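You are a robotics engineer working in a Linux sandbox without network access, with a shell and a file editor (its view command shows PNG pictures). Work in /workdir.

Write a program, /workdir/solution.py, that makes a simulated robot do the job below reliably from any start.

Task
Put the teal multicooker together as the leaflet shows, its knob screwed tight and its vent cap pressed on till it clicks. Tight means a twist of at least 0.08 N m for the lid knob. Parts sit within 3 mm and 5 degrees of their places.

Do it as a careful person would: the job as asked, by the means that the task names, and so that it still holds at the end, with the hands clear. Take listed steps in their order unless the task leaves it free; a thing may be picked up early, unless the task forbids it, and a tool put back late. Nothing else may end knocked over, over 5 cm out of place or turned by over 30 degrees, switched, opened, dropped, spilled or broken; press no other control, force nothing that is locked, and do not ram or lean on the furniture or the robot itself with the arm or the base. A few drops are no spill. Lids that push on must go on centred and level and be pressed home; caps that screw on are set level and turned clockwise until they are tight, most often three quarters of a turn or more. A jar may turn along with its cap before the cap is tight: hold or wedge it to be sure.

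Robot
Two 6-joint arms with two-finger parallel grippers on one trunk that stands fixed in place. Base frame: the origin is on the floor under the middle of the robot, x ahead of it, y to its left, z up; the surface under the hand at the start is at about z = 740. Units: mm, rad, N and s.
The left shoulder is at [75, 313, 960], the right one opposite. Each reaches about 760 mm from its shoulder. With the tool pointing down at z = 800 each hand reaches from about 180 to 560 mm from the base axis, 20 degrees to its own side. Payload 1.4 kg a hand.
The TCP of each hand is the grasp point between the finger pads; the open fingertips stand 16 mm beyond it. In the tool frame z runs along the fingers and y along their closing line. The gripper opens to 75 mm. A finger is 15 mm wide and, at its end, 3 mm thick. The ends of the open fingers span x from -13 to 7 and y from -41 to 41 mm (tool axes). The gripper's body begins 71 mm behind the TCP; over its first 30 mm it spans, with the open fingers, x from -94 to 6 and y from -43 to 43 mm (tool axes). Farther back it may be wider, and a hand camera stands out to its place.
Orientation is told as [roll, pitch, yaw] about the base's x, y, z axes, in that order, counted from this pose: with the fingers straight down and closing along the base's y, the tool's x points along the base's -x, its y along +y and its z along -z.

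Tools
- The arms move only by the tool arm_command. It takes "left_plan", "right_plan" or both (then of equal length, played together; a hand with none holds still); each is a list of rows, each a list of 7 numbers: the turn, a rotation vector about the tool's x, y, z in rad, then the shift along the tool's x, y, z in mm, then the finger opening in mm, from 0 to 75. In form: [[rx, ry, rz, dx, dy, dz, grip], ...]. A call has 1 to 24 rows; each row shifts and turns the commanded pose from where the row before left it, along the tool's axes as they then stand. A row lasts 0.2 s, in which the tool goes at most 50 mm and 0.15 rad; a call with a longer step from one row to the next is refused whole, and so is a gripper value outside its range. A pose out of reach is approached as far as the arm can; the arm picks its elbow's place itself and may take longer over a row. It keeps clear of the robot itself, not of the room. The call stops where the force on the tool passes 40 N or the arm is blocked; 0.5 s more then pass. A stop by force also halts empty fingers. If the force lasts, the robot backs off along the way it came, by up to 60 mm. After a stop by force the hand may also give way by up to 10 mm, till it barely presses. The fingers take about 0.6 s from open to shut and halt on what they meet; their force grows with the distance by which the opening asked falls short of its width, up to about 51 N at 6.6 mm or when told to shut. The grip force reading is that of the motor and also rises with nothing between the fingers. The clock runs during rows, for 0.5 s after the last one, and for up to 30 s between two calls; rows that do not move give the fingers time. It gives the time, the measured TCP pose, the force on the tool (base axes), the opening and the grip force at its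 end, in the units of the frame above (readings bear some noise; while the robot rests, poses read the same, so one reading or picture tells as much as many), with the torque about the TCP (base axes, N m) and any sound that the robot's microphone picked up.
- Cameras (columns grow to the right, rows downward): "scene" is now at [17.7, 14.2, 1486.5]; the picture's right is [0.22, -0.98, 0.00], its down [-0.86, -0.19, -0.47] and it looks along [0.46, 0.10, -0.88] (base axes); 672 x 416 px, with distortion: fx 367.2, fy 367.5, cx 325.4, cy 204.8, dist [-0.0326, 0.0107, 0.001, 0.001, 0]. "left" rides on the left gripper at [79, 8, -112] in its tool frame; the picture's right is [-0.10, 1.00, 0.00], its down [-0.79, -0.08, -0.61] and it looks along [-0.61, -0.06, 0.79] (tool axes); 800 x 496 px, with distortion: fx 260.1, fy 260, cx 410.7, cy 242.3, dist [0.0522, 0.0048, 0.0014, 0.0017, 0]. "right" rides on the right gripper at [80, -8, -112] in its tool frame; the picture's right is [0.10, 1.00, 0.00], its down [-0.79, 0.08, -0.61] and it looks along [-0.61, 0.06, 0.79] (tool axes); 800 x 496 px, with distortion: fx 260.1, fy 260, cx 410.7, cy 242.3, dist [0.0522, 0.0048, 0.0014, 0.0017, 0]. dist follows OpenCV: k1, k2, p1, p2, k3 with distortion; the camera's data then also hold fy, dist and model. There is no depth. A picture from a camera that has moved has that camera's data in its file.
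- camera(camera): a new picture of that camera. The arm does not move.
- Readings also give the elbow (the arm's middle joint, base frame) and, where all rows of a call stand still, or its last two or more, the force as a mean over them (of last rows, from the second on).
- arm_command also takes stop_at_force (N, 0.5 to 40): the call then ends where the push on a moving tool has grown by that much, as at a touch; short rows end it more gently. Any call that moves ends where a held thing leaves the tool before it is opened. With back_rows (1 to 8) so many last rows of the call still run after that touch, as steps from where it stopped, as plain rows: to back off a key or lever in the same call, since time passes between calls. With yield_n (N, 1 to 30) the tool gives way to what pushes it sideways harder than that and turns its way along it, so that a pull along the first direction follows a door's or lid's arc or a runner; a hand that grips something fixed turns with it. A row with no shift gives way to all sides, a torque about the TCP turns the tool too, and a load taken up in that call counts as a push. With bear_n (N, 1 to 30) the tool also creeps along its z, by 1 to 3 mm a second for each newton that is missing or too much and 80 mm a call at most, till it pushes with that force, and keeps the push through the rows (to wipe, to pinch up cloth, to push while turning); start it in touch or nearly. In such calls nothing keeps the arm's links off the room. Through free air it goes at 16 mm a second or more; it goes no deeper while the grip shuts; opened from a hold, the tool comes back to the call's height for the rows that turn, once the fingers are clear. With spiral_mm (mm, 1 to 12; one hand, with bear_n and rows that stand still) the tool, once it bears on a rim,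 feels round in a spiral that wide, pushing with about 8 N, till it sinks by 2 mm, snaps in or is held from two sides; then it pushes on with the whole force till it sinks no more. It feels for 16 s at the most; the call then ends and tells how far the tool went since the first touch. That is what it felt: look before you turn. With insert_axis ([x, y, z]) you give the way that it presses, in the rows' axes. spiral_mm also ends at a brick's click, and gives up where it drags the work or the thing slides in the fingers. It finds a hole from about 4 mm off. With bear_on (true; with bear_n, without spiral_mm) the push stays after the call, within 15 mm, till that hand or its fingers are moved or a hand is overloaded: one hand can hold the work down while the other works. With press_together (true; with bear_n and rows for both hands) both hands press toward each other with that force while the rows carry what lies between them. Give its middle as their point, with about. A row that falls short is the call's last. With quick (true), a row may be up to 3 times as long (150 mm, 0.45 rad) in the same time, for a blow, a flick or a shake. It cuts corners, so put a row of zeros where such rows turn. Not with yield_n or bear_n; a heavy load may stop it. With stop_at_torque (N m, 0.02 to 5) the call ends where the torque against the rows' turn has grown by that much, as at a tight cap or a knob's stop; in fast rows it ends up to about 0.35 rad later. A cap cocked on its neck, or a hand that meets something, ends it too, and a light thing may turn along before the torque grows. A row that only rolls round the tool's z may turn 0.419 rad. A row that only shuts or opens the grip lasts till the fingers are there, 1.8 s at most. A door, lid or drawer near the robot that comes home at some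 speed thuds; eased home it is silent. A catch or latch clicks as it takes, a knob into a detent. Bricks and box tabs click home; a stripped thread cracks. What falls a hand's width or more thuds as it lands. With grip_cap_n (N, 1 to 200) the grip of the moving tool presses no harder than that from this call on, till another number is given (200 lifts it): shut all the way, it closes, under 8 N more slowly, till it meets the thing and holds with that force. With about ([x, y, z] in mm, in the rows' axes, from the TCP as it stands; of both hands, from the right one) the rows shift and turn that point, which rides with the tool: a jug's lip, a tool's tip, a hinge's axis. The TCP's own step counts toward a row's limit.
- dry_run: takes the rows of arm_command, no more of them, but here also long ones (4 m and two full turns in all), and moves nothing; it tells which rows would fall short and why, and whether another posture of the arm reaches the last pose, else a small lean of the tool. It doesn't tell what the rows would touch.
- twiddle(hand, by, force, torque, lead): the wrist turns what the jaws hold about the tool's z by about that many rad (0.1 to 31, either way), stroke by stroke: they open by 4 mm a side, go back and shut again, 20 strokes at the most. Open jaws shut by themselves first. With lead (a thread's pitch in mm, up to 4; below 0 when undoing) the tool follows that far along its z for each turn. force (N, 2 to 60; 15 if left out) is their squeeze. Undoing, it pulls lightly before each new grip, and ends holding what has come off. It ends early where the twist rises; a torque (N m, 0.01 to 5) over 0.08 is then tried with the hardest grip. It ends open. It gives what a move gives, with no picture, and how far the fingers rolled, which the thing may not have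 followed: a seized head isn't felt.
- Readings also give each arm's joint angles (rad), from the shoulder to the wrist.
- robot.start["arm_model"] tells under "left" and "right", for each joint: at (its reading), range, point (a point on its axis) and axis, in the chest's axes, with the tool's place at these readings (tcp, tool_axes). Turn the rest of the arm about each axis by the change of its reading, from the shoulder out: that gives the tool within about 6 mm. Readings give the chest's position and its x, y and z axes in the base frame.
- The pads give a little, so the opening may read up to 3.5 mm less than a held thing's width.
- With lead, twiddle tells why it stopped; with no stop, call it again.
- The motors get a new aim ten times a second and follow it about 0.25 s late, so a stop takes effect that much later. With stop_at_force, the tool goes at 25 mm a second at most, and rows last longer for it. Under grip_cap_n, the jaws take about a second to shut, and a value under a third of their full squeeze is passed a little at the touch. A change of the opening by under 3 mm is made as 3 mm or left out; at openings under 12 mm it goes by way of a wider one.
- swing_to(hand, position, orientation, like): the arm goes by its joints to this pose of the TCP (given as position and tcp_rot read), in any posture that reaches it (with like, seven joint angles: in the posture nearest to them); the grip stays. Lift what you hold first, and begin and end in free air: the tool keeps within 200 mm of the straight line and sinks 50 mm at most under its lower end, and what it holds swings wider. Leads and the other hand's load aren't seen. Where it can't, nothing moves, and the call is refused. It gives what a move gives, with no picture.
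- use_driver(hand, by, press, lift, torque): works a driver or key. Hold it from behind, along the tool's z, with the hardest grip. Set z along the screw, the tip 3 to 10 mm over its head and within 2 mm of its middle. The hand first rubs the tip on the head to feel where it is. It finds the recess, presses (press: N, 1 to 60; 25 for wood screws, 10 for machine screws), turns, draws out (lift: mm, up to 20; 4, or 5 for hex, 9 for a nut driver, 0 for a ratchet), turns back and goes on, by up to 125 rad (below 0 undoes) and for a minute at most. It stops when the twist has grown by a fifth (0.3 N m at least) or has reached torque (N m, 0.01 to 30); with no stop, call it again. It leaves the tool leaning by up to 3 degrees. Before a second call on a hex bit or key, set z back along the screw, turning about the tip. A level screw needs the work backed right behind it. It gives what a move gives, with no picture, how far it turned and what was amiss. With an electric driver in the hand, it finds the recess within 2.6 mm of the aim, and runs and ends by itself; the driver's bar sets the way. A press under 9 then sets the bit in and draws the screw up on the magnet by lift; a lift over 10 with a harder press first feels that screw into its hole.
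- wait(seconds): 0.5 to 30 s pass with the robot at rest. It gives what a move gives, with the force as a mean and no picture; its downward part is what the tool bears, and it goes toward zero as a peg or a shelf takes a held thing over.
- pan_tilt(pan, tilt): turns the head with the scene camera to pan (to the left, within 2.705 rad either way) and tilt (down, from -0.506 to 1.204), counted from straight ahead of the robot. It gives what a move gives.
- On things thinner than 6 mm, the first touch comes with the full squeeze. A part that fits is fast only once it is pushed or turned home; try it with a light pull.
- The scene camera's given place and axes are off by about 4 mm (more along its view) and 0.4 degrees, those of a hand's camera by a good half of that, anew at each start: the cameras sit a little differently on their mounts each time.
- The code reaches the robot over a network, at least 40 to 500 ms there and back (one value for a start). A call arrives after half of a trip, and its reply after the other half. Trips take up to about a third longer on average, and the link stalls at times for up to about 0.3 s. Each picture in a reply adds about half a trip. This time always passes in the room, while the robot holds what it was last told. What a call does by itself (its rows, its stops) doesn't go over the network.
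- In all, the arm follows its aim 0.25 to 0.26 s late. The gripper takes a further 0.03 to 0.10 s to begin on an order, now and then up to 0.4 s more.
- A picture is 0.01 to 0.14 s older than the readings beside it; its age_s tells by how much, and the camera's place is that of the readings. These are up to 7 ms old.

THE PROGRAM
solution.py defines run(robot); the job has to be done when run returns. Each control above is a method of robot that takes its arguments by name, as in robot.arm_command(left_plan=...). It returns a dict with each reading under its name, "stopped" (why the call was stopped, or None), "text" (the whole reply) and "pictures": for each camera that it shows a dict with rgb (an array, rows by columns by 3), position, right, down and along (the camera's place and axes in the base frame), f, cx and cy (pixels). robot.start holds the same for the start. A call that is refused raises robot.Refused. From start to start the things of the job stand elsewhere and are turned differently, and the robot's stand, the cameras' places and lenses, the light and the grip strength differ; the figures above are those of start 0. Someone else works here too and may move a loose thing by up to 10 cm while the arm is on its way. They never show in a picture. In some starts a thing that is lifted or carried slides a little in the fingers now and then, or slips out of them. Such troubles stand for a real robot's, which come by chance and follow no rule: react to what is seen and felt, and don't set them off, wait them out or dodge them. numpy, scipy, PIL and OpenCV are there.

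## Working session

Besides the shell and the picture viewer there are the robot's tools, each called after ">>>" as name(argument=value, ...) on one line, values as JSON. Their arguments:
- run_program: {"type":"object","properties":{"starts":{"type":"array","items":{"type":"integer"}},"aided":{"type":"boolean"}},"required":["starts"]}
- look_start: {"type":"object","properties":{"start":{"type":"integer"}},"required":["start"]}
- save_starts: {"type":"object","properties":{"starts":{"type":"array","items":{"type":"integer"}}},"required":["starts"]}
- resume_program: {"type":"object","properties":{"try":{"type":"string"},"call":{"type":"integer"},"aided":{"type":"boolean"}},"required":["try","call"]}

Start 0 reads:
time: 0.0
left_position: [238.6, 488.5, 989.0]
left_tcp_rot: [0.017, 0.002, 0.007]
left_wrist_force: [0.9, -0.3, -0.6]
left_torque: [0.03, -0.01, -0.01]
left_finger_gap: 75.0
left_grasp_force: 0.1
left_joint angles: [-0.695, 0.066, 0.0, 1.723, 1.344, 1.587, -0.688]
left_elbow: [89.0, 323.9, 1223.1]
right_position: [263.0, -76.4, 1020.9]
right_tcp_rot: [-0.004, -0.001, 0.002]
right_wrist_force: [0.6, 0.6, -0.8]
right_torque: [0.02, -0.05, -0.03]
right_finger_gap: 75.0
right_grasp_force: 0.2
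right_joint angles: [0.738, 0.25, 0.0, 1.381, 1.511, 1.574, 0.737]
right_elbow: [123.2, -242.8, 1215.8]
chest position: [0.0, 0.0, 960.3]
chest axes: [[1.0, 0.0, 0.0], [0.0, 1.0, 0.0], [0.0, 0.0, 1.0]]
head pan, tilt: [0.22, 1.077]
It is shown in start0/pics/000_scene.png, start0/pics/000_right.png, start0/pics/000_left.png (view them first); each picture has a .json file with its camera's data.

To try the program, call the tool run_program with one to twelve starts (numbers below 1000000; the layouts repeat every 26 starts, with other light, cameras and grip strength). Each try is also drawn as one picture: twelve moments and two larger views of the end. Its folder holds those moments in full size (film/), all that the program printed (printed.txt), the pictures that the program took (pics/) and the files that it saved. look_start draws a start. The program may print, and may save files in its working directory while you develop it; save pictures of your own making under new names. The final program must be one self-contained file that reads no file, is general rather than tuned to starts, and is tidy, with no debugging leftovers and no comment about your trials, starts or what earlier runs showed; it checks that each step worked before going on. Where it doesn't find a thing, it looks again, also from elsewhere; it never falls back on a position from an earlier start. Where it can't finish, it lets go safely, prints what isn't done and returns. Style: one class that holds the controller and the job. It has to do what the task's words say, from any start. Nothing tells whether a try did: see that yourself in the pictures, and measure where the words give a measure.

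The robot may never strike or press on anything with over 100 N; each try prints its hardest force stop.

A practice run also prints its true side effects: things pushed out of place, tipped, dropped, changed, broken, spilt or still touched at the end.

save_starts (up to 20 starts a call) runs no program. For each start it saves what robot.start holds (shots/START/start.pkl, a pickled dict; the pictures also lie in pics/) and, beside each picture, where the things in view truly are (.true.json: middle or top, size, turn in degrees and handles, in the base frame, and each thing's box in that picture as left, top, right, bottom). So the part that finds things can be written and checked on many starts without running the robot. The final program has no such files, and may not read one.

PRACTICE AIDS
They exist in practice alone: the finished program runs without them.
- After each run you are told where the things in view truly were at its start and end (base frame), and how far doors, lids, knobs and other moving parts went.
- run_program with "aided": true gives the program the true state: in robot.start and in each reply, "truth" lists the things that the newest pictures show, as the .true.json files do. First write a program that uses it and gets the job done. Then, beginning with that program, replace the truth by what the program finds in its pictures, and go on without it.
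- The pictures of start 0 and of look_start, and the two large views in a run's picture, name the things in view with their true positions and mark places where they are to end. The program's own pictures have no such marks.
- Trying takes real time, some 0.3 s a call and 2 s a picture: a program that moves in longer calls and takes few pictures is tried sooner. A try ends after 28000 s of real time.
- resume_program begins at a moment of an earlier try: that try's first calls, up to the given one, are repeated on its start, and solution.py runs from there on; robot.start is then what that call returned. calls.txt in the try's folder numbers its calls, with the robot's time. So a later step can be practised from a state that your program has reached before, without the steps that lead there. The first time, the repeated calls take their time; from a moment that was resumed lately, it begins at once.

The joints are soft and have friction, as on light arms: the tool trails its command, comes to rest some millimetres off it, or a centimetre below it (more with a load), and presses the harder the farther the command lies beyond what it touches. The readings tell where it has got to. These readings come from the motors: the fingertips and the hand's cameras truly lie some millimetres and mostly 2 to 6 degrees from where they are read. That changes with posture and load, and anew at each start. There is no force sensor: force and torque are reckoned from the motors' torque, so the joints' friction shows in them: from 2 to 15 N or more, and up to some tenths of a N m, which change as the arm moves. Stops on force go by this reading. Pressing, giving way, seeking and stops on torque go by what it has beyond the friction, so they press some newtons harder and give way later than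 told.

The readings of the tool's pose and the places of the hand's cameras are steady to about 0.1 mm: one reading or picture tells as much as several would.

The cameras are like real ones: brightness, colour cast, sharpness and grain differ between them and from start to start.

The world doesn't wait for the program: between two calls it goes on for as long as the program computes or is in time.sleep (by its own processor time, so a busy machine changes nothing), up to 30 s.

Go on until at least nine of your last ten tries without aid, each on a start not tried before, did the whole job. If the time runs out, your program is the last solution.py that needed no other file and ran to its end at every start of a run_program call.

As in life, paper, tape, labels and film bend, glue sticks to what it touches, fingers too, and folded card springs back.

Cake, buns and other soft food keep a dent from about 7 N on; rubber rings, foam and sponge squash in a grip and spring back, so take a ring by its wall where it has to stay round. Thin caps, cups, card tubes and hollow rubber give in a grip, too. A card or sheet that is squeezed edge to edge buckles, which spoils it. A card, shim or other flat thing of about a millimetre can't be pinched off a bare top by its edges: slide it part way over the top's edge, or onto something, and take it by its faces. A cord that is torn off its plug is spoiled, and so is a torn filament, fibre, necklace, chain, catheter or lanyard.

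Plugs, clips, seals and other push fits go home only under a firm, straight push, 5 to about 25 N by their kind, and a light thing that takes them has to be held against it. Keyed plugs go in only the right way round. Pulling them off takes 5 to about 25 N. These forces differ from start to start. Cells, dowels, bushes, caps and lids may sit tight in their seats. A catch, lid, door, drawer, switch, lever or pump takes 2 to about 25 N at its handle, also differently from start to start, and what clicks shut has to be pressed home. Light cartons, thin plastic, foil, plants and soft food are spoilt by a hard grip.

```bash
cd /workdir; ls -laR . | head -50; cat start0/pics/*.json; nproc; python3 -c "import cv2, scipy, numpy; print(cv2.__version__, scipy.__version__, numpy.__version__)"
```

```text
.:
total 16
drwxr-xr-x  4 agent agent 4096 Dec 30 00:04 .
drwxr-xr-x 22 root  root  4096 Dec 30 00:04 ..
drwxr-xr-x  2 agent agent 4096 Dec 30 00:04 pics
drwxr-xr-x  3 agent agent 4096 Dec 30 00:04 start0

./pics:
total 8
drwxr-xr-x 2 agent agent 4096 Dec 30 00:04 .
drwxr-xr-x 4 agent agent 4096 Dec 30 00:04 ..

./start0:
total 12
drwxr-xr-x 3 agent agent 4096 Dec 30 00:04 .
drwxr-xr-x 4 agent agent 4096 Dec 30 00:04 ..
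drwxr-xr-x 2 agent agent 4096 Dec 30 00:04 pics

./start0/pics:
total 1312
drwxr-xr-x 2 agent agent   4096 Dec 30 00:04 .
drwxr-xr-x 3 agent agent   4096 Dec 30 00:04 ..
-rw-r--r-- 1 agent agent    272 Jan  1  1970 000_left.json
-rw-r--r-- 1 agent agent 509109 Jan  1  1970 000_left.png
-rw-r--r-- 1 agent agent    274 Jan  1  1970 000_right.json
-rw-r--r-- 1 agent agent 437504 Jan  1  1970 000_right.png
-rw-r--r-- 1 agent agent    269 Jan  1  1970 000_scene.json
-rw-r--r-- 1 agent agent 370443 Jan  1  1970 000_scene.png
{"position": [160.0, 494.4, 1101.2], "right": [0.0886, 0.9959, 0.0165], "down": [0.788, -0.0802, 0.6105], "along": [0.6093, -0.041, -0.7919], "f": 260.1, "cx": 410.7, "cy": 242.3, "fy": 260.0, "dist": [0.0522, 0.0048, 0.0014, 0.0017, 0], "model": "radial", "age_s": 0.033}{"position": [182.8, -83.9, 1132.6], "right": [-0.1009, 0.9949, -0.0049], "down": [0.7847, 0.0826, 0.6145], "along": [0.6117, 0.0581, -0.7889], "f": 260.1, "cx": 410.7, "cy": 242.3, "fy": 260.0, "dist": [0.0522, 0.0048, 0.0014, 0.0017, 0], "model": "radial", "age_s": 0.032}{"position": [17.7, 14.2, 1486.5], "right": [0.2179, -0.976, 0.0], "down": [-0.8593, -0.1919, -0.4742], "along": [0.4628, 0.1033, -0.8804], "f": 367.2, "cx": 325.4, "cy": 204.8, "fy": 367.5, "dist": [-0.0326, 0.0107, 0.001, 0.001, 0], "model": "radial", "age_s": 0.046}2
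4.12.0 1.16.1 2.3.5
```

View /workdir/start0/pics/000_scene.png

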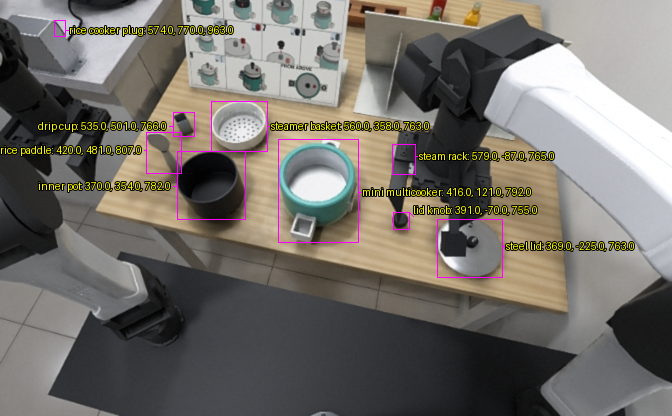

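View /workdir/start0/pics/000_right.png

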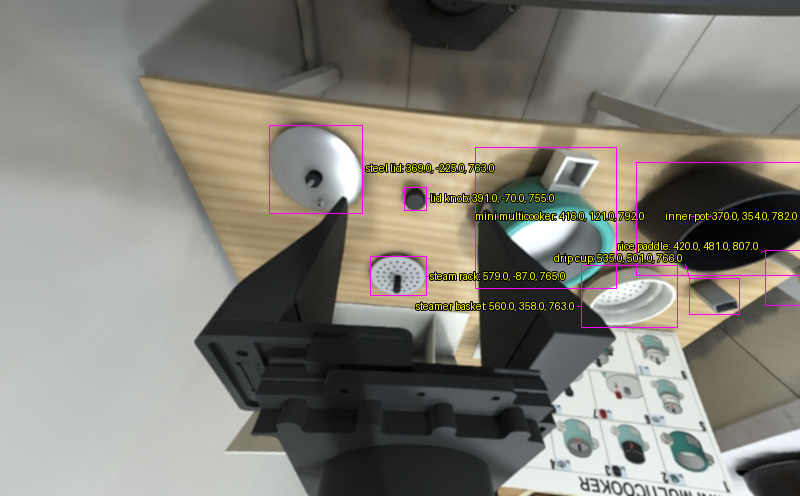

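View /workdir/start0/pics/000_left.png

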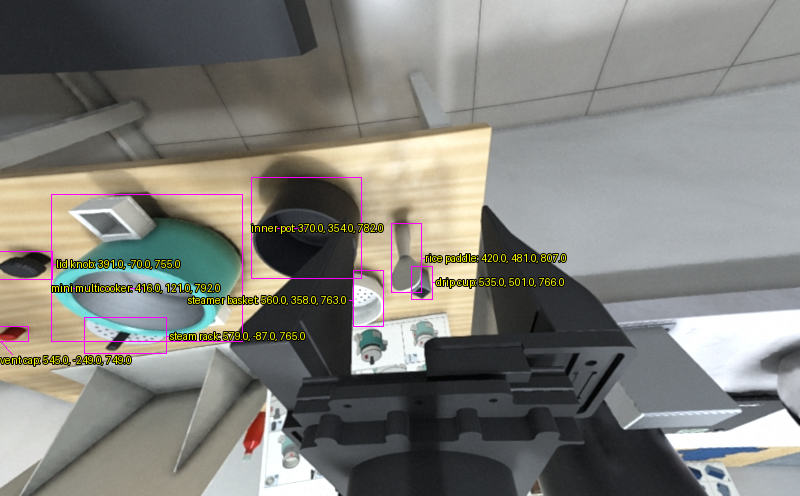

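>>> save_starts(starts=[0,1,2,3,4,5,6,7,8,9,10,11,12,13,14,15,16,17,18,19])

```text
shots/0: start.pkl, pics/000_scene.true.json, pics/000_right.true.json, pics/000_left.true.json
shots/1: start.pkl, pics/000_scene.true.json, pics/000_right.true.json, pics/000_left.true.json
shots/2: start.pkl, pics/000_scene.true.json, pics/000_right.true.json, pics/000_left.true.json
shots/3: start.pkl, pics/000_scene.true.json, pics/000_right.true.json, pics/000_left.true.json
shots/4: start.pkl, pics/000_scene.true.json, pics/000_right.true.json, pics/000_left.true.json
shots/5: start.pkl, pics/000_scene.true.json, pics/000_right.true.json, pics/000_left.true.json
shots/6: start.pkl, pics/000_scene.true.json, pics/000_right.true.json, pics/000_left.true.json
shots/7: start.pkl, pics/000_scene.true.json, pics/000_right.true.json, pics/000_left.true.json
shots/8: start.pkl, pics/000_scene.true.json, pics/000_right.true.json, pics/000_left.true.json
shots/9: start.pkl, pics/000_scene.true.json, pics/000_right.true.json, pics/000_left.true.json
shots/10: start.pkl, pics/000_scene.true.json, pics/000_right.true.json, pics/000_left.true.json
shots/11: start.pkl, pics/000_scene.true.json, pics/000_right.true.json, pics/000_left.true.json
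shots/12: start.pkl, pics/000_scene.true.json, pics/000_right.true.json, pics/000_left.true.json
shots/13: start.pkl, pics/000_scene.true.json, pics/000_right.true.json, pics/000_left.true.json
shots/14: start.pkl, pics/000_scene.true.json, pics/000_right.true.json, pics/000_left.true.json
shots/15: start.pkl, pics/000_scene.true.json, pics/000_right.true.json, pics/000_left.true.json
shots/16: start.pkl, pics/000_scene.true.json, pics/000_right.true.json, pics/000_left.true.json
shots/17: start.pkl, pics/000_scene.true.json, pics/000_right.true.json, pics/000_left.true.json
shots/18: start.pkl, pics/000_scene.true.json, pics/000_right.true.json, pics/000_left.true.json
shots/19: start.pkl, pics/000_scene.true.json, pics/000_right.true.json, pics/000_left.true.json
```

>>> save_starts(starts=[20,21,22,23,24,25])

```text
shots/20: start.pkl, pics/000_scene.true.json, pics/000_right.true.json, pics/000_left.true.json
shots/21: start.pkl, pics/000_scene.true.json, pics/000_right.true.json, pics/000_left.true.json
shots/22: start.pkl, pics/000_scene.true.json, pics/000_right.true.json, pics/000_left.true.json
shots/23: start.pkl, pics/000_scene.true.json, pics/000_right.true.json, pics/000_left.true.json
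shots/24: start.pkl, pics/000_scene.true.json, pics/000_right.true.json, pics/000_left.true.json
shots/25: start.pkl, pics/000_scene.true.json, pics/000_right.true.json, pics/000_left.true.json
```

>>> look_start(start=1)

```text
time: 0.0
left_position: [334.1, 209.6, 989.3]
left_tcp_rot: [0.0, 0.005, 0.0]
left_wrist_force: [-1.0, 0.9, 0.3]
left_torque: [0.03, 0.04, -0.02]
left_finger_gap: 75.0
left_grasp_force: 0.1
left_joint angles: [0.276, 0.229, 0.0, 1.532, 1.384, 1.569, 0.276]
left_elbow: [136.9, 278.0, 1216.9]
right_position: [261.5, -80.6, 989.8]
right_tcp_rot: [0.014, -0.007, 0.002]
right_wrist_force: [-0.8, -0.5, -0.2]
right_torque: [0.0, 0.01, -0.01]
right_finger_gap: 75.0
right_grasp_force: 0.1
right_joint angles: [0.726, 0.206, 0.0, 1.557, 1.365, 1.564, 0.724]
right_elbow: [115.0, -251.1, 1218.0]
chest position: [-0.1, -0.1, 960.0]
chest axes: [[1.0, 0.0, 0.0], [0.0, 1.0, 0.0], [0.0, 0.0, 1.0]]
head pan, tilt: [0.202, 0.995]
pictures: runs/003_start1/pics/000_scene.png, runs/003_start1/pics/000_right.png, runs/003_start1/pics/000_left.png
```

```bash
cd /workdir; ls shots/0 shots/0/pics; python3 -c "
import json,pickle
print(json.dumps(json.load(open('shots/0/pics/000_scene.true.json')),indent=None))
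print(json.dumps(json.load(open('shots/0/pics/000_right.true.json')),indent=None))
s=pickle.load(open('shots/0/start.pkl','rb'))
for k,v in s.items():
    if k=='pictures':
        for c,p in v.items(): print(c,{a:(b if a!='rgb' else b.shape) for a,b in p.items()})
    else: print(k,repr(v))
"
```

```text
shots/0:
pics
start.pkl

shots/0/pics:
000_left.json
000_left.png
000_left.true.json
000_right.json
000_right.png
000_right.true.json
000_scene.json
000_scene.png
000_scene.true.json
{"time_s": 0.0, "things": [{"name": "mini multicooker", "centre": [416.0, 121.0, 792.0], "size": [250.0, 165.0, 105.0], "yaw": -3.0, "tilt": 0, "foot_top_z": [740.0, 845.0], "box": [278, 139, 358, 242]}, {"name": "inner pot", "centre": [370.0, 354.0, 782.0], "size": [131.0, 131.0, 85.0], "yaw": -100.0, "tilt": 0, "foot_top_z": [740.0, 825.0], "box": [177, 151, 245, 219]}, {"name": "steam rack", "centre": [579.0, -87.0, 765.0], "size": [115.0, 115.0, 50.0], "yaw": -85.0, "tilt": 0, "foot_top_z": [740.0, 790.0], "box": [392, 144, 415, 174]}, {"name": "steamer basket", "centre": [560.0, 358.0, 763.0], "size": [134.0, 134.0, 46.0], "yaw": -98.0, "tilt": 0, "foot_top_z": [740.0, 786.0], "box": [211, 101, 267, 151]}, {"name": "steel lid", "centre": [369.0, -225.0, 763.0], "size": [138.0, 138.0, 46.0], "yaw": 4.0, "tilt": 0, "foot_top_z": [740.0, 786.0], "box": [437, 219, 502, 277]}, {"name": "drip cup", "centre": [535.0, 501.0, 766.0], "size": [30.0, 30.0, 52.0], "yaw": -135.0, "tilt": 0, "foot_top_z": [740.0, 792.0], "box": [173, 112, 194, 136]}, {"name": "rice paddle", "centre": [420.0, 481.0, 807.0], "size": [26.0, 45.0, 135.0], "yaw": -163.0, "tilt": 0, "foot_top_z": [740.0, 875.0], "box": [146, 132, 181, 173]}, {"name": "vent cap", "centre": [545.0, -249.0, 749.0], "size": [20.0, 20.0, 18.0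], "yaw": 138.0, "tilt": 0, "foot_top_z": [740.0, 758.0]}, {"name": "lid knob", "centre": [391.0, -70.0, 755.0], "size": [34.0, 34.0, 30.0], "yaw": 120.0, "tilt": 0, "foot_top_z": [740.0, 770.0], "box": [393, 212, 409, 229]}, {"name": "rice cooker plug", "centre": [574.0, 770.0, 963.0], "size": [36.0, 40.0, 43.0], "yaw": 90.0, "tilt": 89, "foot_top_z": [943.0, 984.0], "box": [54, 20, 65, 36]}]}
{"time_s": 0.0, "things": [{"name": "mini multicooker", "centre": [416.0, 121.0, 792.0], "size": [250.0, 165.0, 105.0], "yaw": -3.0, "tilt": 0, "foot_top_z": [740.0, 845.0], "box": [475, 147, 616, 288]}, {"name": "inner pot", "centre": [370.0, 354.0, 782.0], "size": [131.0, 131.0, 85.0], "yaw": -100.0, "tilt": 0, "foot_top_z": [740.0, 825.0], "box": [636, 162, 826, 275]}, {"name": "steam rack", "centre": [579.0, -87.0, 765.0], "size": [115.0, 115.0, 50.0], "yaw": -85.0, "tilt": 0, "foot_top_z": [740.0, 790.0], "box": [370, 256, 426, 295]}, {"name": "steamer basket", "centre": [560.0, 358.0, 763.0], "size": [134.0, 134.0, 46.0], "yaw": -98.0, "tilt": 0, "foot_top_z": [740.0, 786.0], "box": [581, 265, 677, 327]}, {"name": "steel lid", "centre": [369.0, -225.0, 763.0], "size": [138.0, 138.0, 46.0], "yaw": 4.0, "tilt": 0, "foot_top_z": [740.0, 786.0], "box": [269, 125, 362, 213]}, {"name": "drip cup", "centre": [535.0, 501.0, 766.0], "size": [30.0, 30.0, 52.0], "yaw": -135.0, "tilt": 0, "foot_top_z": [740.0, 792.0], "box": [689, 278, 739, 314]}, {"name": "rice paddle", "centre": [420.0, 481.0, 807.0], "size": [26.0, 45.0, 135.0], "yaw": -163.0, "tilt": 0, "foot_top_z": [740.0, 875.0], "box": [765, 250, 859, 305]}, {"name": "vent cap", "centre": [545.0, -249.0, 749.0], "size": [20.0, 20.0, 18.0], "yaw": 138.0, "tilt": 0, "foot_top_z": [740.0, 758.0]}, {"name": "lid knob", "centre": [391.0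, -70.0, 755.0], "size": [34.0, 34.0, 30.0], "yaw": 120.0, "tilt": 0, "foot_top_z": [740.0, 770.0], "box": [404, 187, 426, 210]}, {"name": "rice cooker plug", "centre": [574.0, 770.0, 963.0], "size": [36.0, 40.0, 43.0], "yaw": 90.0, "tilt": 89, "foot_top_z": [943.0, 984.0]}]}
stopped None
text 'time: 0.0\nleft_position: [238.6, 488.5, 989.0]\nleft_tcp_rot: [0.017, 0.002, 0.007]\nleft_wrist_force: [0.9, -0.3, -0.6]\nleft_torque: [0.03, -0.01, -0.01]\nleft_finger_gap: 75.0\nleft_grasp_force: 0.1\nleft_joint angles: [-0.695, 0.066, 0.0, 1.723, 1.344, 1.587, -0.688]\nleft_elbow: [89.0, 323.9, 1223.1]\nright_position: [263.0, -76.4, 1020.9]\nright_tcp_rot: [-0.004, -0.001, 0.002]\nright_wrist_force: [0.6, 0.6, -0.8]\nright_torque: [0.02, -0.05, -0.03]\nright_finger_gap: 75.0\nright_grasp_force: 0.2\nright_joint angles: [0.738, 0.25, 0.0, 1.381, 1.511, 1.574, 0.737]\nright_elbow: [123.2, -242.8, 1215.8]\nchest position: [0.0, 0.0, 960.3]\nchest axes: [[1.0, 0.0, 0.0], [0.0, 1.0, 0.0], [0.0, 0.0, 1.0]]\nhead pan, tilt: [0.22, 1.077]'
time 0.0
left_position [238.6, 488.5, 989.0]
left_tcp_rot [0.017, 0.002, 0.007]
left_wrist_force [0.9, -0.3, -0.6]
left_torque [0.03, -0.01, -0.01]
left_finger_gap 75.0
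left_grasp_force 0.1
left_joint angles [-0.695, 0.066, 0.0, 1.723, 1.344, 1.587, -0.688]
left_elbow [89.0, 323.9, 1223.1]
right_position [263.0, -76.4, 1020.9]
right_tcp_rot [-0.004, -0.001, 0.002]
right_wrist_force [0.6, 0.6, -0.8]
right_torque [0.02, -0.05, -0.03]
right_finger_gap 75.0
right_grasp_force 0.2
right_joint angles [0.738, 0.25, 0.0, 1.381, 1.511, 1.574, 0.737]
right_elbow [123.2, -242.8, 1215.8]
chest position [0.0, 0.0, 960.3]
chest axes [[1.0, 0.0, 0.0], [0.0, 1.0, 0.0], [0.0, 0.0, 1.0]]
head pan, tilt [0.22, 1.077]
scene {'position': array([  17.7,   14.2, 1486.5]), 'right': array([ 0.2179, -0.976 ,  0.    ]), 'down': array([-0.8593, -0.1919, -0.4742]), 'along': array([ 0.4628,  0.1033, -0.8804]), 'f': 367.2, 'cx': 325.4, 'cy': 204.8, 'fy': 367.5, 'dist': array([-0.0326,  0.0107,  0.001 ,  0.001 ,  0.    ]), 'model': 'radial', 'age_s': 0.046, 'rgb': (416, 672, 3)}
right {'position': array([ 182.8,  -83.9, 1132.6]), 'right': array([-0.1009,  0.9949, -0.0049]), 'down': array([0.7847, 0.0826, 0.6145]), 'along': array([ 0.6117,  0.0581, -0.7889]), 'f': 260.1, 'cx': 410.7, 'cy': 242.3, 'fy': 260.0, 'dist': array([0.0522, 0.0048, 0.0014, 0.0017, 0.    ]), 'model': 'radial', 'age_s': 0.032, 'rgb': (496, 800, 3)}
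left {'position': array([ 160. ,  494.4, 1101.2]), 'right': array([0.0886, 0.9959, 0.0165]), 'down': array([ 0.788 , -0.0802,  0.6105]), 'along': array([ 0.6093, -0.041 , -0.7919]), 'f': 260.1, 'cx': 410.7, 'cy': 242.3, 'fy': 260.0, 'dist': array([0.0522, 0.0048, 0.0014, 0.0017, 0.    ]), 'model': 'radial', 'age_s': 0.033, 'rgb': (496, 800, 3)}
arm_model {'left': {'at': [-0.69499, 0.06615, 0.0, 1.72229, 1.34303, 1.58616, -0.68731], 'range': [[-2.58309, 3.01942], [-1.53589, 2.05949], [0.0, 0.0], [0.03491, 3.05433], [-1.53589, 1.53589], [0.03491, 3.10669], [-2.05949, 2.05949]], 'point': [[60.0, 300.0, -40.9], [75.4, 312.8, 0.0], [75.4, 312.8, 0.0], [88.8, 324.0, 263.4], [282.5, 485.5, 269.1], [313.4, 511.2, 195.5], [283.0, 486.6, 159.8]], 'axis': [[0.0, 0.0, -1.0], [-0.6404, 0.7681, 0.0], [0.0, 0.0, 0.0], [-0.6404, 0.7681, 0.0], [-0.6404, 0.7681, 0.0], [0.768, 0.6403, 0.01], [0.0022, -0.0183, 0.9998]], 'slides': [False, False, False, False, False, False, False], 'tcp': [238.7, 488.6, 28.9], 'tool_axes': [[-1.0, -0.0077, 0.002], [-0.0077, 0.9998, 0.0183], [-0.0022, 0.0183, -0.9998]]}, 'right': {'at': [0.73827, 0.24993, 0.0, 1.38003, 1.51215, 1.57481, 0.73601], 'range': [[-2.58309, 3.01942], [-1.53589, 2.05949], [0.0, 0.0], [0.03491, 3.05433], [-1.53589, 1.53589], [0.03491, 3.10669], [-2.05949, 2.05949]], 'point': [[60.0, -300.0, -40.9], [74.8, -286.5, 0.0], [74.8, -286.5, 0.0], [123.1, -242.6, 255.8], [306.6, -75.6, 301.2], [335.8, -49.0, 227.2], [306.6, -75.7, 191.9]], 'axis': [[0.0, 0.0, 1.0], [-0.6731, 0.7396, 0.0], [0.0, 0.0, 0.0], [-0.6731, 0.7396, 0.0], [-0.6731, 0.7396, 0.0], [-0.7396, -0.6731, 0.0007], [0.0022, -0.0034, -1.0]], 'slides': [False, False, False, False, False, False, False], 'tcp': [262.9, -76.3, 60.8], 'tool_axes': [[-1.0, -0.0024, -0.0022], [-0.0024,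 1.0, -0.0034], [0.0022, -0.0034, -1.0]]}}
```

View /workdir/runs/003_start1/pics/000_scene.png

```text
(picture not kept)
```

```bash
cd /workdir; python3 -c "
import json,pickle
for s in range(26):
    T={}
    for c in ['scene','left','right']:
        for t in json.load(open(f'shots/{s}/pics/000_{c}.true.json'))['things']:
            T[t['name']]=t
    st=pickle.load(open(f'shots/{s}/start.pkl','rb'))
    print(s,st['left_position'],st['right_position'],st['head pan, tilt'], st['pictures']['scene']['position'], st['pictures']['left']['f'],st['pictures']['scene']['f'])
    for n,t in T.items():
        print('    ',n,t['centre'],t['size'],t['yaw'],t['tilt'],{k:v for k,v in t.items() if k not in ('name','centre','size','yaw','tilt','box','foot_top_z')})
" > layouts.txt; head -150 layouts.txt
python3 -c "
import cv2,numpy as np
for k in range(3):
    ims=[cv2.imread(f'shots/{s}/pics/000_scene.png') if s<26 else np.zeros((416,672,3),np.uint8) for s in range(9*k,9*k+9)]
    cv2.imwrite(f'm{k}.png',np.vstack([np.hstack(ims[i*3:i*3+3]) for i in range(3)]))
"
```

```text
0 [238.6, 488.5, 989.0] [263.0, -76.4, 1020.9] [0.22, 1.077] [  17.7   14.2 1486.5] 260.1 367.2
     mini multicooker [416.0, 121.0, 792.0] [250.0, 165.0, 105.0] -3.0 0 {}
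     inner pot [370.0, 354.0, 782.0] [131.0, 131.0, 85.0] -100.0 0 {}
     steam rack [579.0, -87.0, 765.0] [115.0, 115.0, 50.0] -85.0 0 {}
     steamer basket [560.0, 358.0, 763.0] [134.0, 134.0, 46.0] -98.0 0 {}
     steel lid [369.0, -225.0, 763.0] [138.0, 138.0, 46.0] 4.0 0 {}
     drip cup [535.0, 501.0, 766.0] [30.0, 30.0, 52.0] -135.0 0 {}
     rice paddle [420.0, 481.0, 807.0] [26.0, 45.0, 135.0] -163.0 0 {}
     vent cap [545.0, -249.0, 749.0] [20.0, 20.0, 18.0] 138.0 0 {}
     lid knob [391.0, -70.0, 755.0] [34.0, 34.0, 30.0] 120.0 0 {}
     rice cooker plug [574.0, 770.0, 963.0] [36.0, 40.0, 43.0] 90.0 89 {}
1 [334.1, 209.6, 989.3] [261.5, -80.6, 989.8] [0.202, 0.995] [  23.3   14.2 1492.1] 260.1 282.1
     mini multicooker [500.0, 148.0, 792.0] [250.0, 165.0, 105.0] 4.0 0 {}
     inner pot [425.0, 359.0, 782.0] [131.0, 131.0, 85.0] -77.0 0 {}
     steam rack [635.0, -114.0, 765.0] [115.0, 115.0, 50.0] -106.0 0 {}
     steamer basket [619.0, 361.0, 763.0] [134.0, 134.0, 46.0] -35.0 0 {}
     steel lid [461.0, -156.0, 763.0] [138.0, 138.0, 46.0] -16.0 0 {}
     drip cup [375.0, 493.0, 766.0] [30.0, 30.0, 52.0] -80.0 0 {}
     rice paddle [443.0, 542.0, 807.0] [26.0, 45.0, 135.0] 55.0 0 {}
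     vent cap [680.0, 1.0, 749.0] [20.0, 20.0, 18.0] 158.0 0 {}
     lid knob [514.0, -349.0, 755.0] [34.0, 34.0, 30.0] -16.0 0 {}
2 [233.8, 494.3, 1029.5] [260.6, -82.4, 988.9] [0.253, 1.066] [  17.9   16.5 1487.2] 260.1 304.1
     mini multicooker [387.0, 113.0, 792.0] [250.0, 165.0, 105.0] 103.0 0 {}
     inner pot [364.0, 380.0, 782.0] [131.0, 131.0, 85.0] -87.0 0 {}
     steam rack [581.0, 27.0, 765.0] [115.0, 115.0, 50.0] -179.0 0 {}
     steamer basket [573.0, 352.0, 763.0] [134.0, 134.0, 46.0] -89.0 0 {}
     steel lid [354.0, -171.0, 763.0] [138.0, 138.0, 46.0] -17.0 0 {}
     drip cup [504.0, 500.0, 766.0] [30.0, 30.0, 52.0] -60.0 0 {}
     rice paddle [363.0, 546.0, 807.0] [26.0, 45.0, 135.0] 37.0 0 {}
     vent cap [508.0, -81.0, 749.0] [20.0, 20.0, 18.0] 34.0 0 {}
     lid knob [550.0, -196.0, 755.0] [34.0, 34.0, 30.0] -1.0 0 {}
3 [269.9, 452.7, 987.9] [284.5, -174.6, 989.7] [0.024, 0.894] [  30.6    1.9 1499.5] 260.1 282.9
     mini multicooker [525.0, 34.0, 792.0] [250.0, 165.0, 105.0] -7.0 0 {}
     inner pot [431.0, 326.0, 782.0] [131.0, 131.0, 85.0] 97.0 0 {}
     steam rack [618.0, -186.0, 765.0] [115.0, 115.0, 50.0] -41.0 0 {}
     steamer basket [614.0, 289.0, 763.0] [134.0, 134.0, 46.0] -124.0 0 {}
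     steel lid [441.0, -186.0, 763.0] [138.0, 138.0, 46.0] 176.0 0 {}
     drip cup [376.0, 202.0, 766.0] [30.0, 30.0, 52.0] 64.0 0 {}
     rice paddle [471.0, 470.0, 807.0] [26.0, 45.0, 135.0] 150.0 0 {}
     vent cap [579.0, -347.0, 749.0] [20.0, 20.0, 18.0] 103.0 0 {}
     lid knob [523.0, -334.0, 755.0] [34.0, 34.0, 30.0] -32.0 0 {}
4 [251.2, 478.1, 988.3] [258.9, -87.2, 989.3] [0.187, 1.031] [  21.1   12.7 1489.6] 260.1 346.5
     mini multicooker [473.0, 136.0, 792.0] [250.0, 165.0, 105.0] -10.0 0 {}
     inner pot [377.0, 373.0, 782.0] [131.0, 131.0, 85.0] 8.0 0 {}
     steam rack [565.0, -176.0, 765.0] [115.0, 115.0, 50.0] 76.0 0 {}
     steamer basket [559.0, 351.0, 763.0] [134.0, 134.0, 46.0] -81.0 0 {}
     steel lid [371.0, -119.0, 763.0] [138.0, 138.0, 46.0] 97.0 0 {}
     drip cup [437.0, 559.0, 766.0] [30.0, 30.0, 52.0] 102.0 0 {}
     rice paddle [521.0, 559.0, 807.0] [26.0, 45.0, 135.0] -94.0 0 {}
     vent cap [446.0, -257.0, 749.0] [20.0, 20.0, 18.0] 84.0 0 {}
     lid knob [511.0, -332.0, 755.0] [34.0, 34.0, 30.0] 2.0 0 {}
     rice cooker plug [574.0, 770.0, 963.0] [36.0, 40.0, 43.0] 90.0 89 {}
5 [297.3, 410.1, 989.4] [308.6, -245.6, 989.8] [0.014, 1.056] [2.070e+01 9.000e-01 1.488e+03] 260.1 307.7
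     mini multicooker [441.0, -10.0, 792.0] [250.0, 165.0, 105.0] 174.0 0 {}
     inner pot [324.0, 348.0, 782.0] [131.0, 131.0, 85.0] -74.0 0 {}
     steam rack [532.0, -295.0, 765.0] [115.0, 115.0, 50.0] -105.0 0 {}
     steamer basket [520.0, 247.0, 763.0] [134.0, 134.0, 46.0] -103.0 0 {}
     steel lid [346.0, -301.0, 763.0] [138.0, 138.0, 46.0] -42.0 0 {}
     drip cup [396.0, 189.0, 766.0] [30.0, 30.0, 52.0] 121.0 0 {}
     rice paddle [498.0, 371.0, 807.0] [26.0, 45.0, 135.0] 46.0 0 {}
     vent cap [554.0, -431.0, 749.0] [20.0, 20.0, 18.0] -113.0 0 {}
     lid knob [444.0, -441.0, 755.0] [34.0, 34.0, 30.0] 52.0 0 {}Traceback (most recent call last):
  File "<string>", line 11, in <module>
    print('    ',n,t['centre'],t['size'],t['yaw'],t['tilt'],{k:v for k,v in t.items() if k not in ('name','centre','size','yaw','tilt','box','foot_top_z')})
                               ~^^^^^^^^
KeyError: 'size'
```

View /workdir/m0.png

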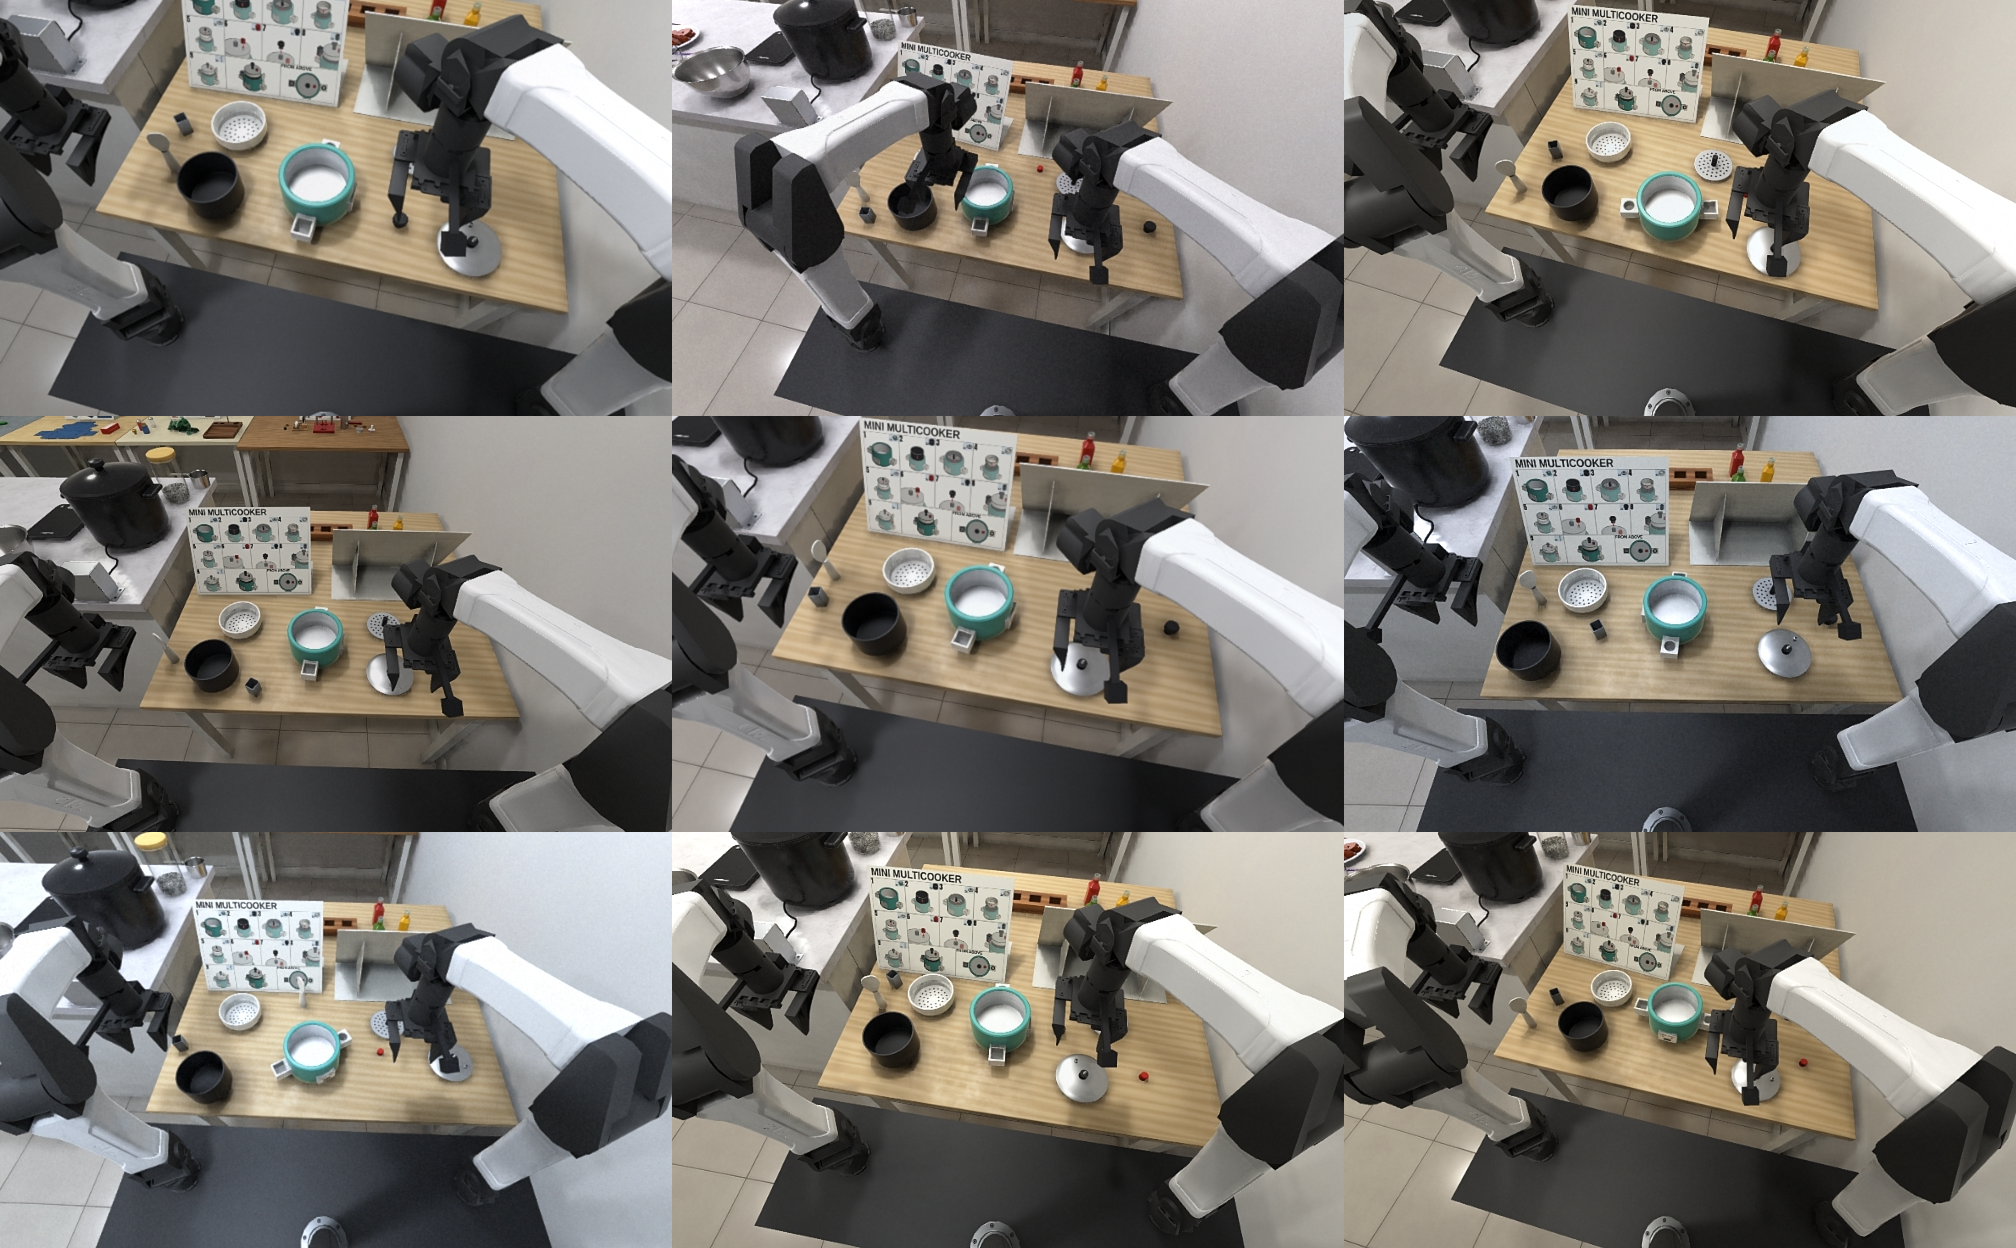

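```bash
cd /workdir; cat > tab.py <<'E'
import json,pickle
names=['mini multicooker','inner pot','steam rack','steamer basket','steel lid','drip cup','rice paddle','vent cap','lid knob']
print(names)
others=set()
for s in range(26):
    T={}
    for c in ['scene','left','right']:
        for t in json.load(open(f'shots/{s}/pics/000_{c}.true.json'))['things']:
            T[t['name']]=t
    st=pickle.load(open(f'shots/{s}/start.pkl','rb'))
    print('%2d'%s,' | '.join('%3d %4d %4d'%(T[n]['centre'][0],T[n]['centre'][1],T[n]['yaw']) if n in T else ' '*13 for n in names), T['inner pot']['foot_top_z'], int(st['pictures']['scene']['f']))
    for n,t in T.items():
        if n not in names: others.add(json.dumps(t)[:200]) if n not in [o[10:10+len(n)] for o in others] else None
print(others)
E
python3 tab.py
```

```text
['mini multicooker', 'inner pot', 'steam rack', 'steamer basket', 'steel lid', 'drip cup', 'rice paddle', 'vent cap', 'lid knob']
 0 416  121   -3 | 370  354 -100 | 579  -87  -85 | 560  358  -98 | 369 -225    4 | 535  501 -135 | 420  481 -163 | 545 -249  138 | 391  -70  120 [740.0, 825.0] 367
 1 500  148    4 | 425  359  -77 | 635 -114 -106 | 619  361  -35 | 461 -156  -16 | 375  493  -80 | 443  542   55 | 680    1  158 | 514 -349  -16 [740.0, 825.0] 282
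 2 387  113  103 | 364  380  -87 | 581   27 -179 | 573  352  -89 | 354 -171  -17 | 504  500  -60 | 363  546   37 | 508  -81   34 | 550 -196   -1 [740.0, 825.0] 304
 3 525   34   -7 | 431  326   97 | 618 -186  -41 | 614  289 -124 | 441 -186  176 | 376  202   64 | 471  470  150 | 579 -347  103 | 523 -334  -32 [740.0, 825.0] 282
 4 473  136  -10 | 377  373    8 | 565 -176   76 | 559  351  -81 | 371 -119   97 | 437  559  102 | 521  559  -94 | 446 -257   84 | 511 -332    2 [740.0, 825.0] 346
 5 441  -10  174 | 324  348  -74 | 532 -295 -105 | 520  247 -103 | 346 -301  -42 | 396  189  121 | 498  371   46 | 554 -431 -113 | 444 -441   52 [740.0, 825.0] 307
 6 396   50  -58 | 310  351 -176 | 538 -189 -101 | 557  305   92 | 410 -375 -128 | 428  472  -67 | 613   99  126 | 432 -159  140 | 591 -329  128 [740.0, 825.0] 267
 7 464   65    5 | 362  343   99 | 541 -244  -86 | 538  285  -96 | 351 -169   27 | 579  417  154 | 494  432 -149 | 379 -333  -29 | 482 -101  -20 [740.0, 825.0] 299
 8 510  109  -92 | 405  363  143 | 592 -112   69 | 579  339  -90 | 381 -158  -94 | 504  507   40 | 396  548   48 | 459 -292  135 | 618 -243   91 [740.0, 825.0] 282
 9 426  110  -99 | 442  365  -94 | 486 -323  107 | 334  524  180 | 472 -165   92 | 559  445  137 | 448  470  104 | 598 -235  147 | 295 -275   25 [740.0, 825.0] 358
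10 569  118  -85 | 366  197 -123 | 594 -102  -83 | 531  399  -71 | 386 -114  -97 | 680  502  133 | 419  526 -137 | 516 -199   85 | 479 -252   64 [740.0, 825.0] 298
11 413  140 -153 | 348  365  -81 | 558  -87  -82 | 538  365  -83 | 300 -151 -161 | 597  194   25 | 469  482 -148 | 523 -233 -154 | 447  -51    1 [740.0, 825.0] 299
12 465   29 -174 | 374  329 -106 | 582 -163  -93 | 595  373   96 | 399 -275  -65 | 414  493  -76 | 570  201   10 | 523 -265 -171 | 491 -411   75 [740.0, 825.0] 318
13 446  135   22 | 319  357   98 | 547 -131  -97 | 554  383  -86 | 375 -187 -155 | 272  496  152 | 432  450  -84 | 503 -291   79 | 411  -43 -107 [740.0, 825.0] 267
14 418  103  -90 | 345  392   46 | 554 -111   73 | 529  336  -97 | 309 -158   -8 | 558  505  -98 | 492  490   53 | 286 -274   46 | 424  -92  114 [740.0, 825.0] 362
15 365   81   29 | 331  441  -14 | 424 -164  -91 | 549  300  -88 | 431 -337  107 | 456  418  -44 | 549  419   67 | 563 -297    6 | 560  -13   78 [740.0, 825.0] 340
16 410   86    2 | 303  286  104 | 547 -178  -80 | 497  325  -24 | 379 -166  -13 | 519  461 -102 | 589  477 -148 | 511  -77  -77 | 407 -288 -119 [740.0, 825.0] 333
17 438   77  136 | 367  316  -91 | 538 -172  -88 | 549  347 -125 | 369 -274 -167 | 350  515  151 | 286  446  -67 | 410 -106  -83 | 509 -348 -112 [740.0, 825.0] 297
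18 447  -30  -90 | 336  217   89 | 510 -266 -118 | 529  239   84 | 321 -361   -1 | 306  363  134 | 452  358 -148 | 604  -63  110 | 443 -428  -56 [740.0, 825.0] 312
19 484  159   10 | 344  375    4 | 535 -144 -104 | 543  422   14 | 363  -63 -166 | 560  551   10 | 356  557  -50 | 410 -197 -147 | 418 -253   53 [740.0, 825.0] 357
20 458  129 -165 | 303  395  166 | 525  -85  -81 | 540  355  -90 | 367 -125   97 | 423  401   45 | 436  307   -8 | 506 -243   67 | 347 -273  -12 [740.0, 825.0] 364
21 474   72   -3 | 382  261   11 | 611 -210  -84 | 560  304  -88 | 426 -198  -55 | 376  453 -157 | 495  418 -124 | 561  -83   52 | 503 -332  -17 [740.0, 825.0] 299
22 457   68 -162 | 365  326 -138 | 536 -161 -174 | 541  317  -89 | 323 -141  173 | 584  461  157 | 504  443  -20 | 441 -234  173 | 596 -317  -10 [740.0, 825.0] 278
23 485   71 -177 | 366  361  -91 | 551 -214   -4 | 547  253  -95 | 358 -159   49 | 569  398   60 | 423  250   85 | 400 -327   13 | 536  -63  137 [740.0, 825.0] 360
24 374  137  174 | 325  350  -97 | 525  -72  -91 | 507  345    8 | 301 -128  165 | 574  487  -38 | 361  518  134 | 590 -182  117 | 462 -237   35 [740.0, 825.0] 343
25 431   85 -100 | 380  308  -89 | 550 -175   94 | 558  436   81 | 334 -167 -170 | 433  442 -173 | 504  317  -48 | 563  170   -2 | 553 -273   87 [740.0, 825.0] 318
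{'{"name": "rice cooker plug", "centre": [574.0, 770.0, 963.0], "size": [36.0, 40.0, 43.0], "yaw": 90.0, "tilt": 89, "foot_top_z": [943.0, 984.0]}', '{"name": "rice cooker cord", "centre": [604.0, 638.0, 922.0], "corners": [[532.0, 619.0, 920.0], [532.0, 619.0, 920.0], [677.0, 680.0, 940.0], [672.0, 682.0, 935.0]], "top_z": 940.0}'}
```

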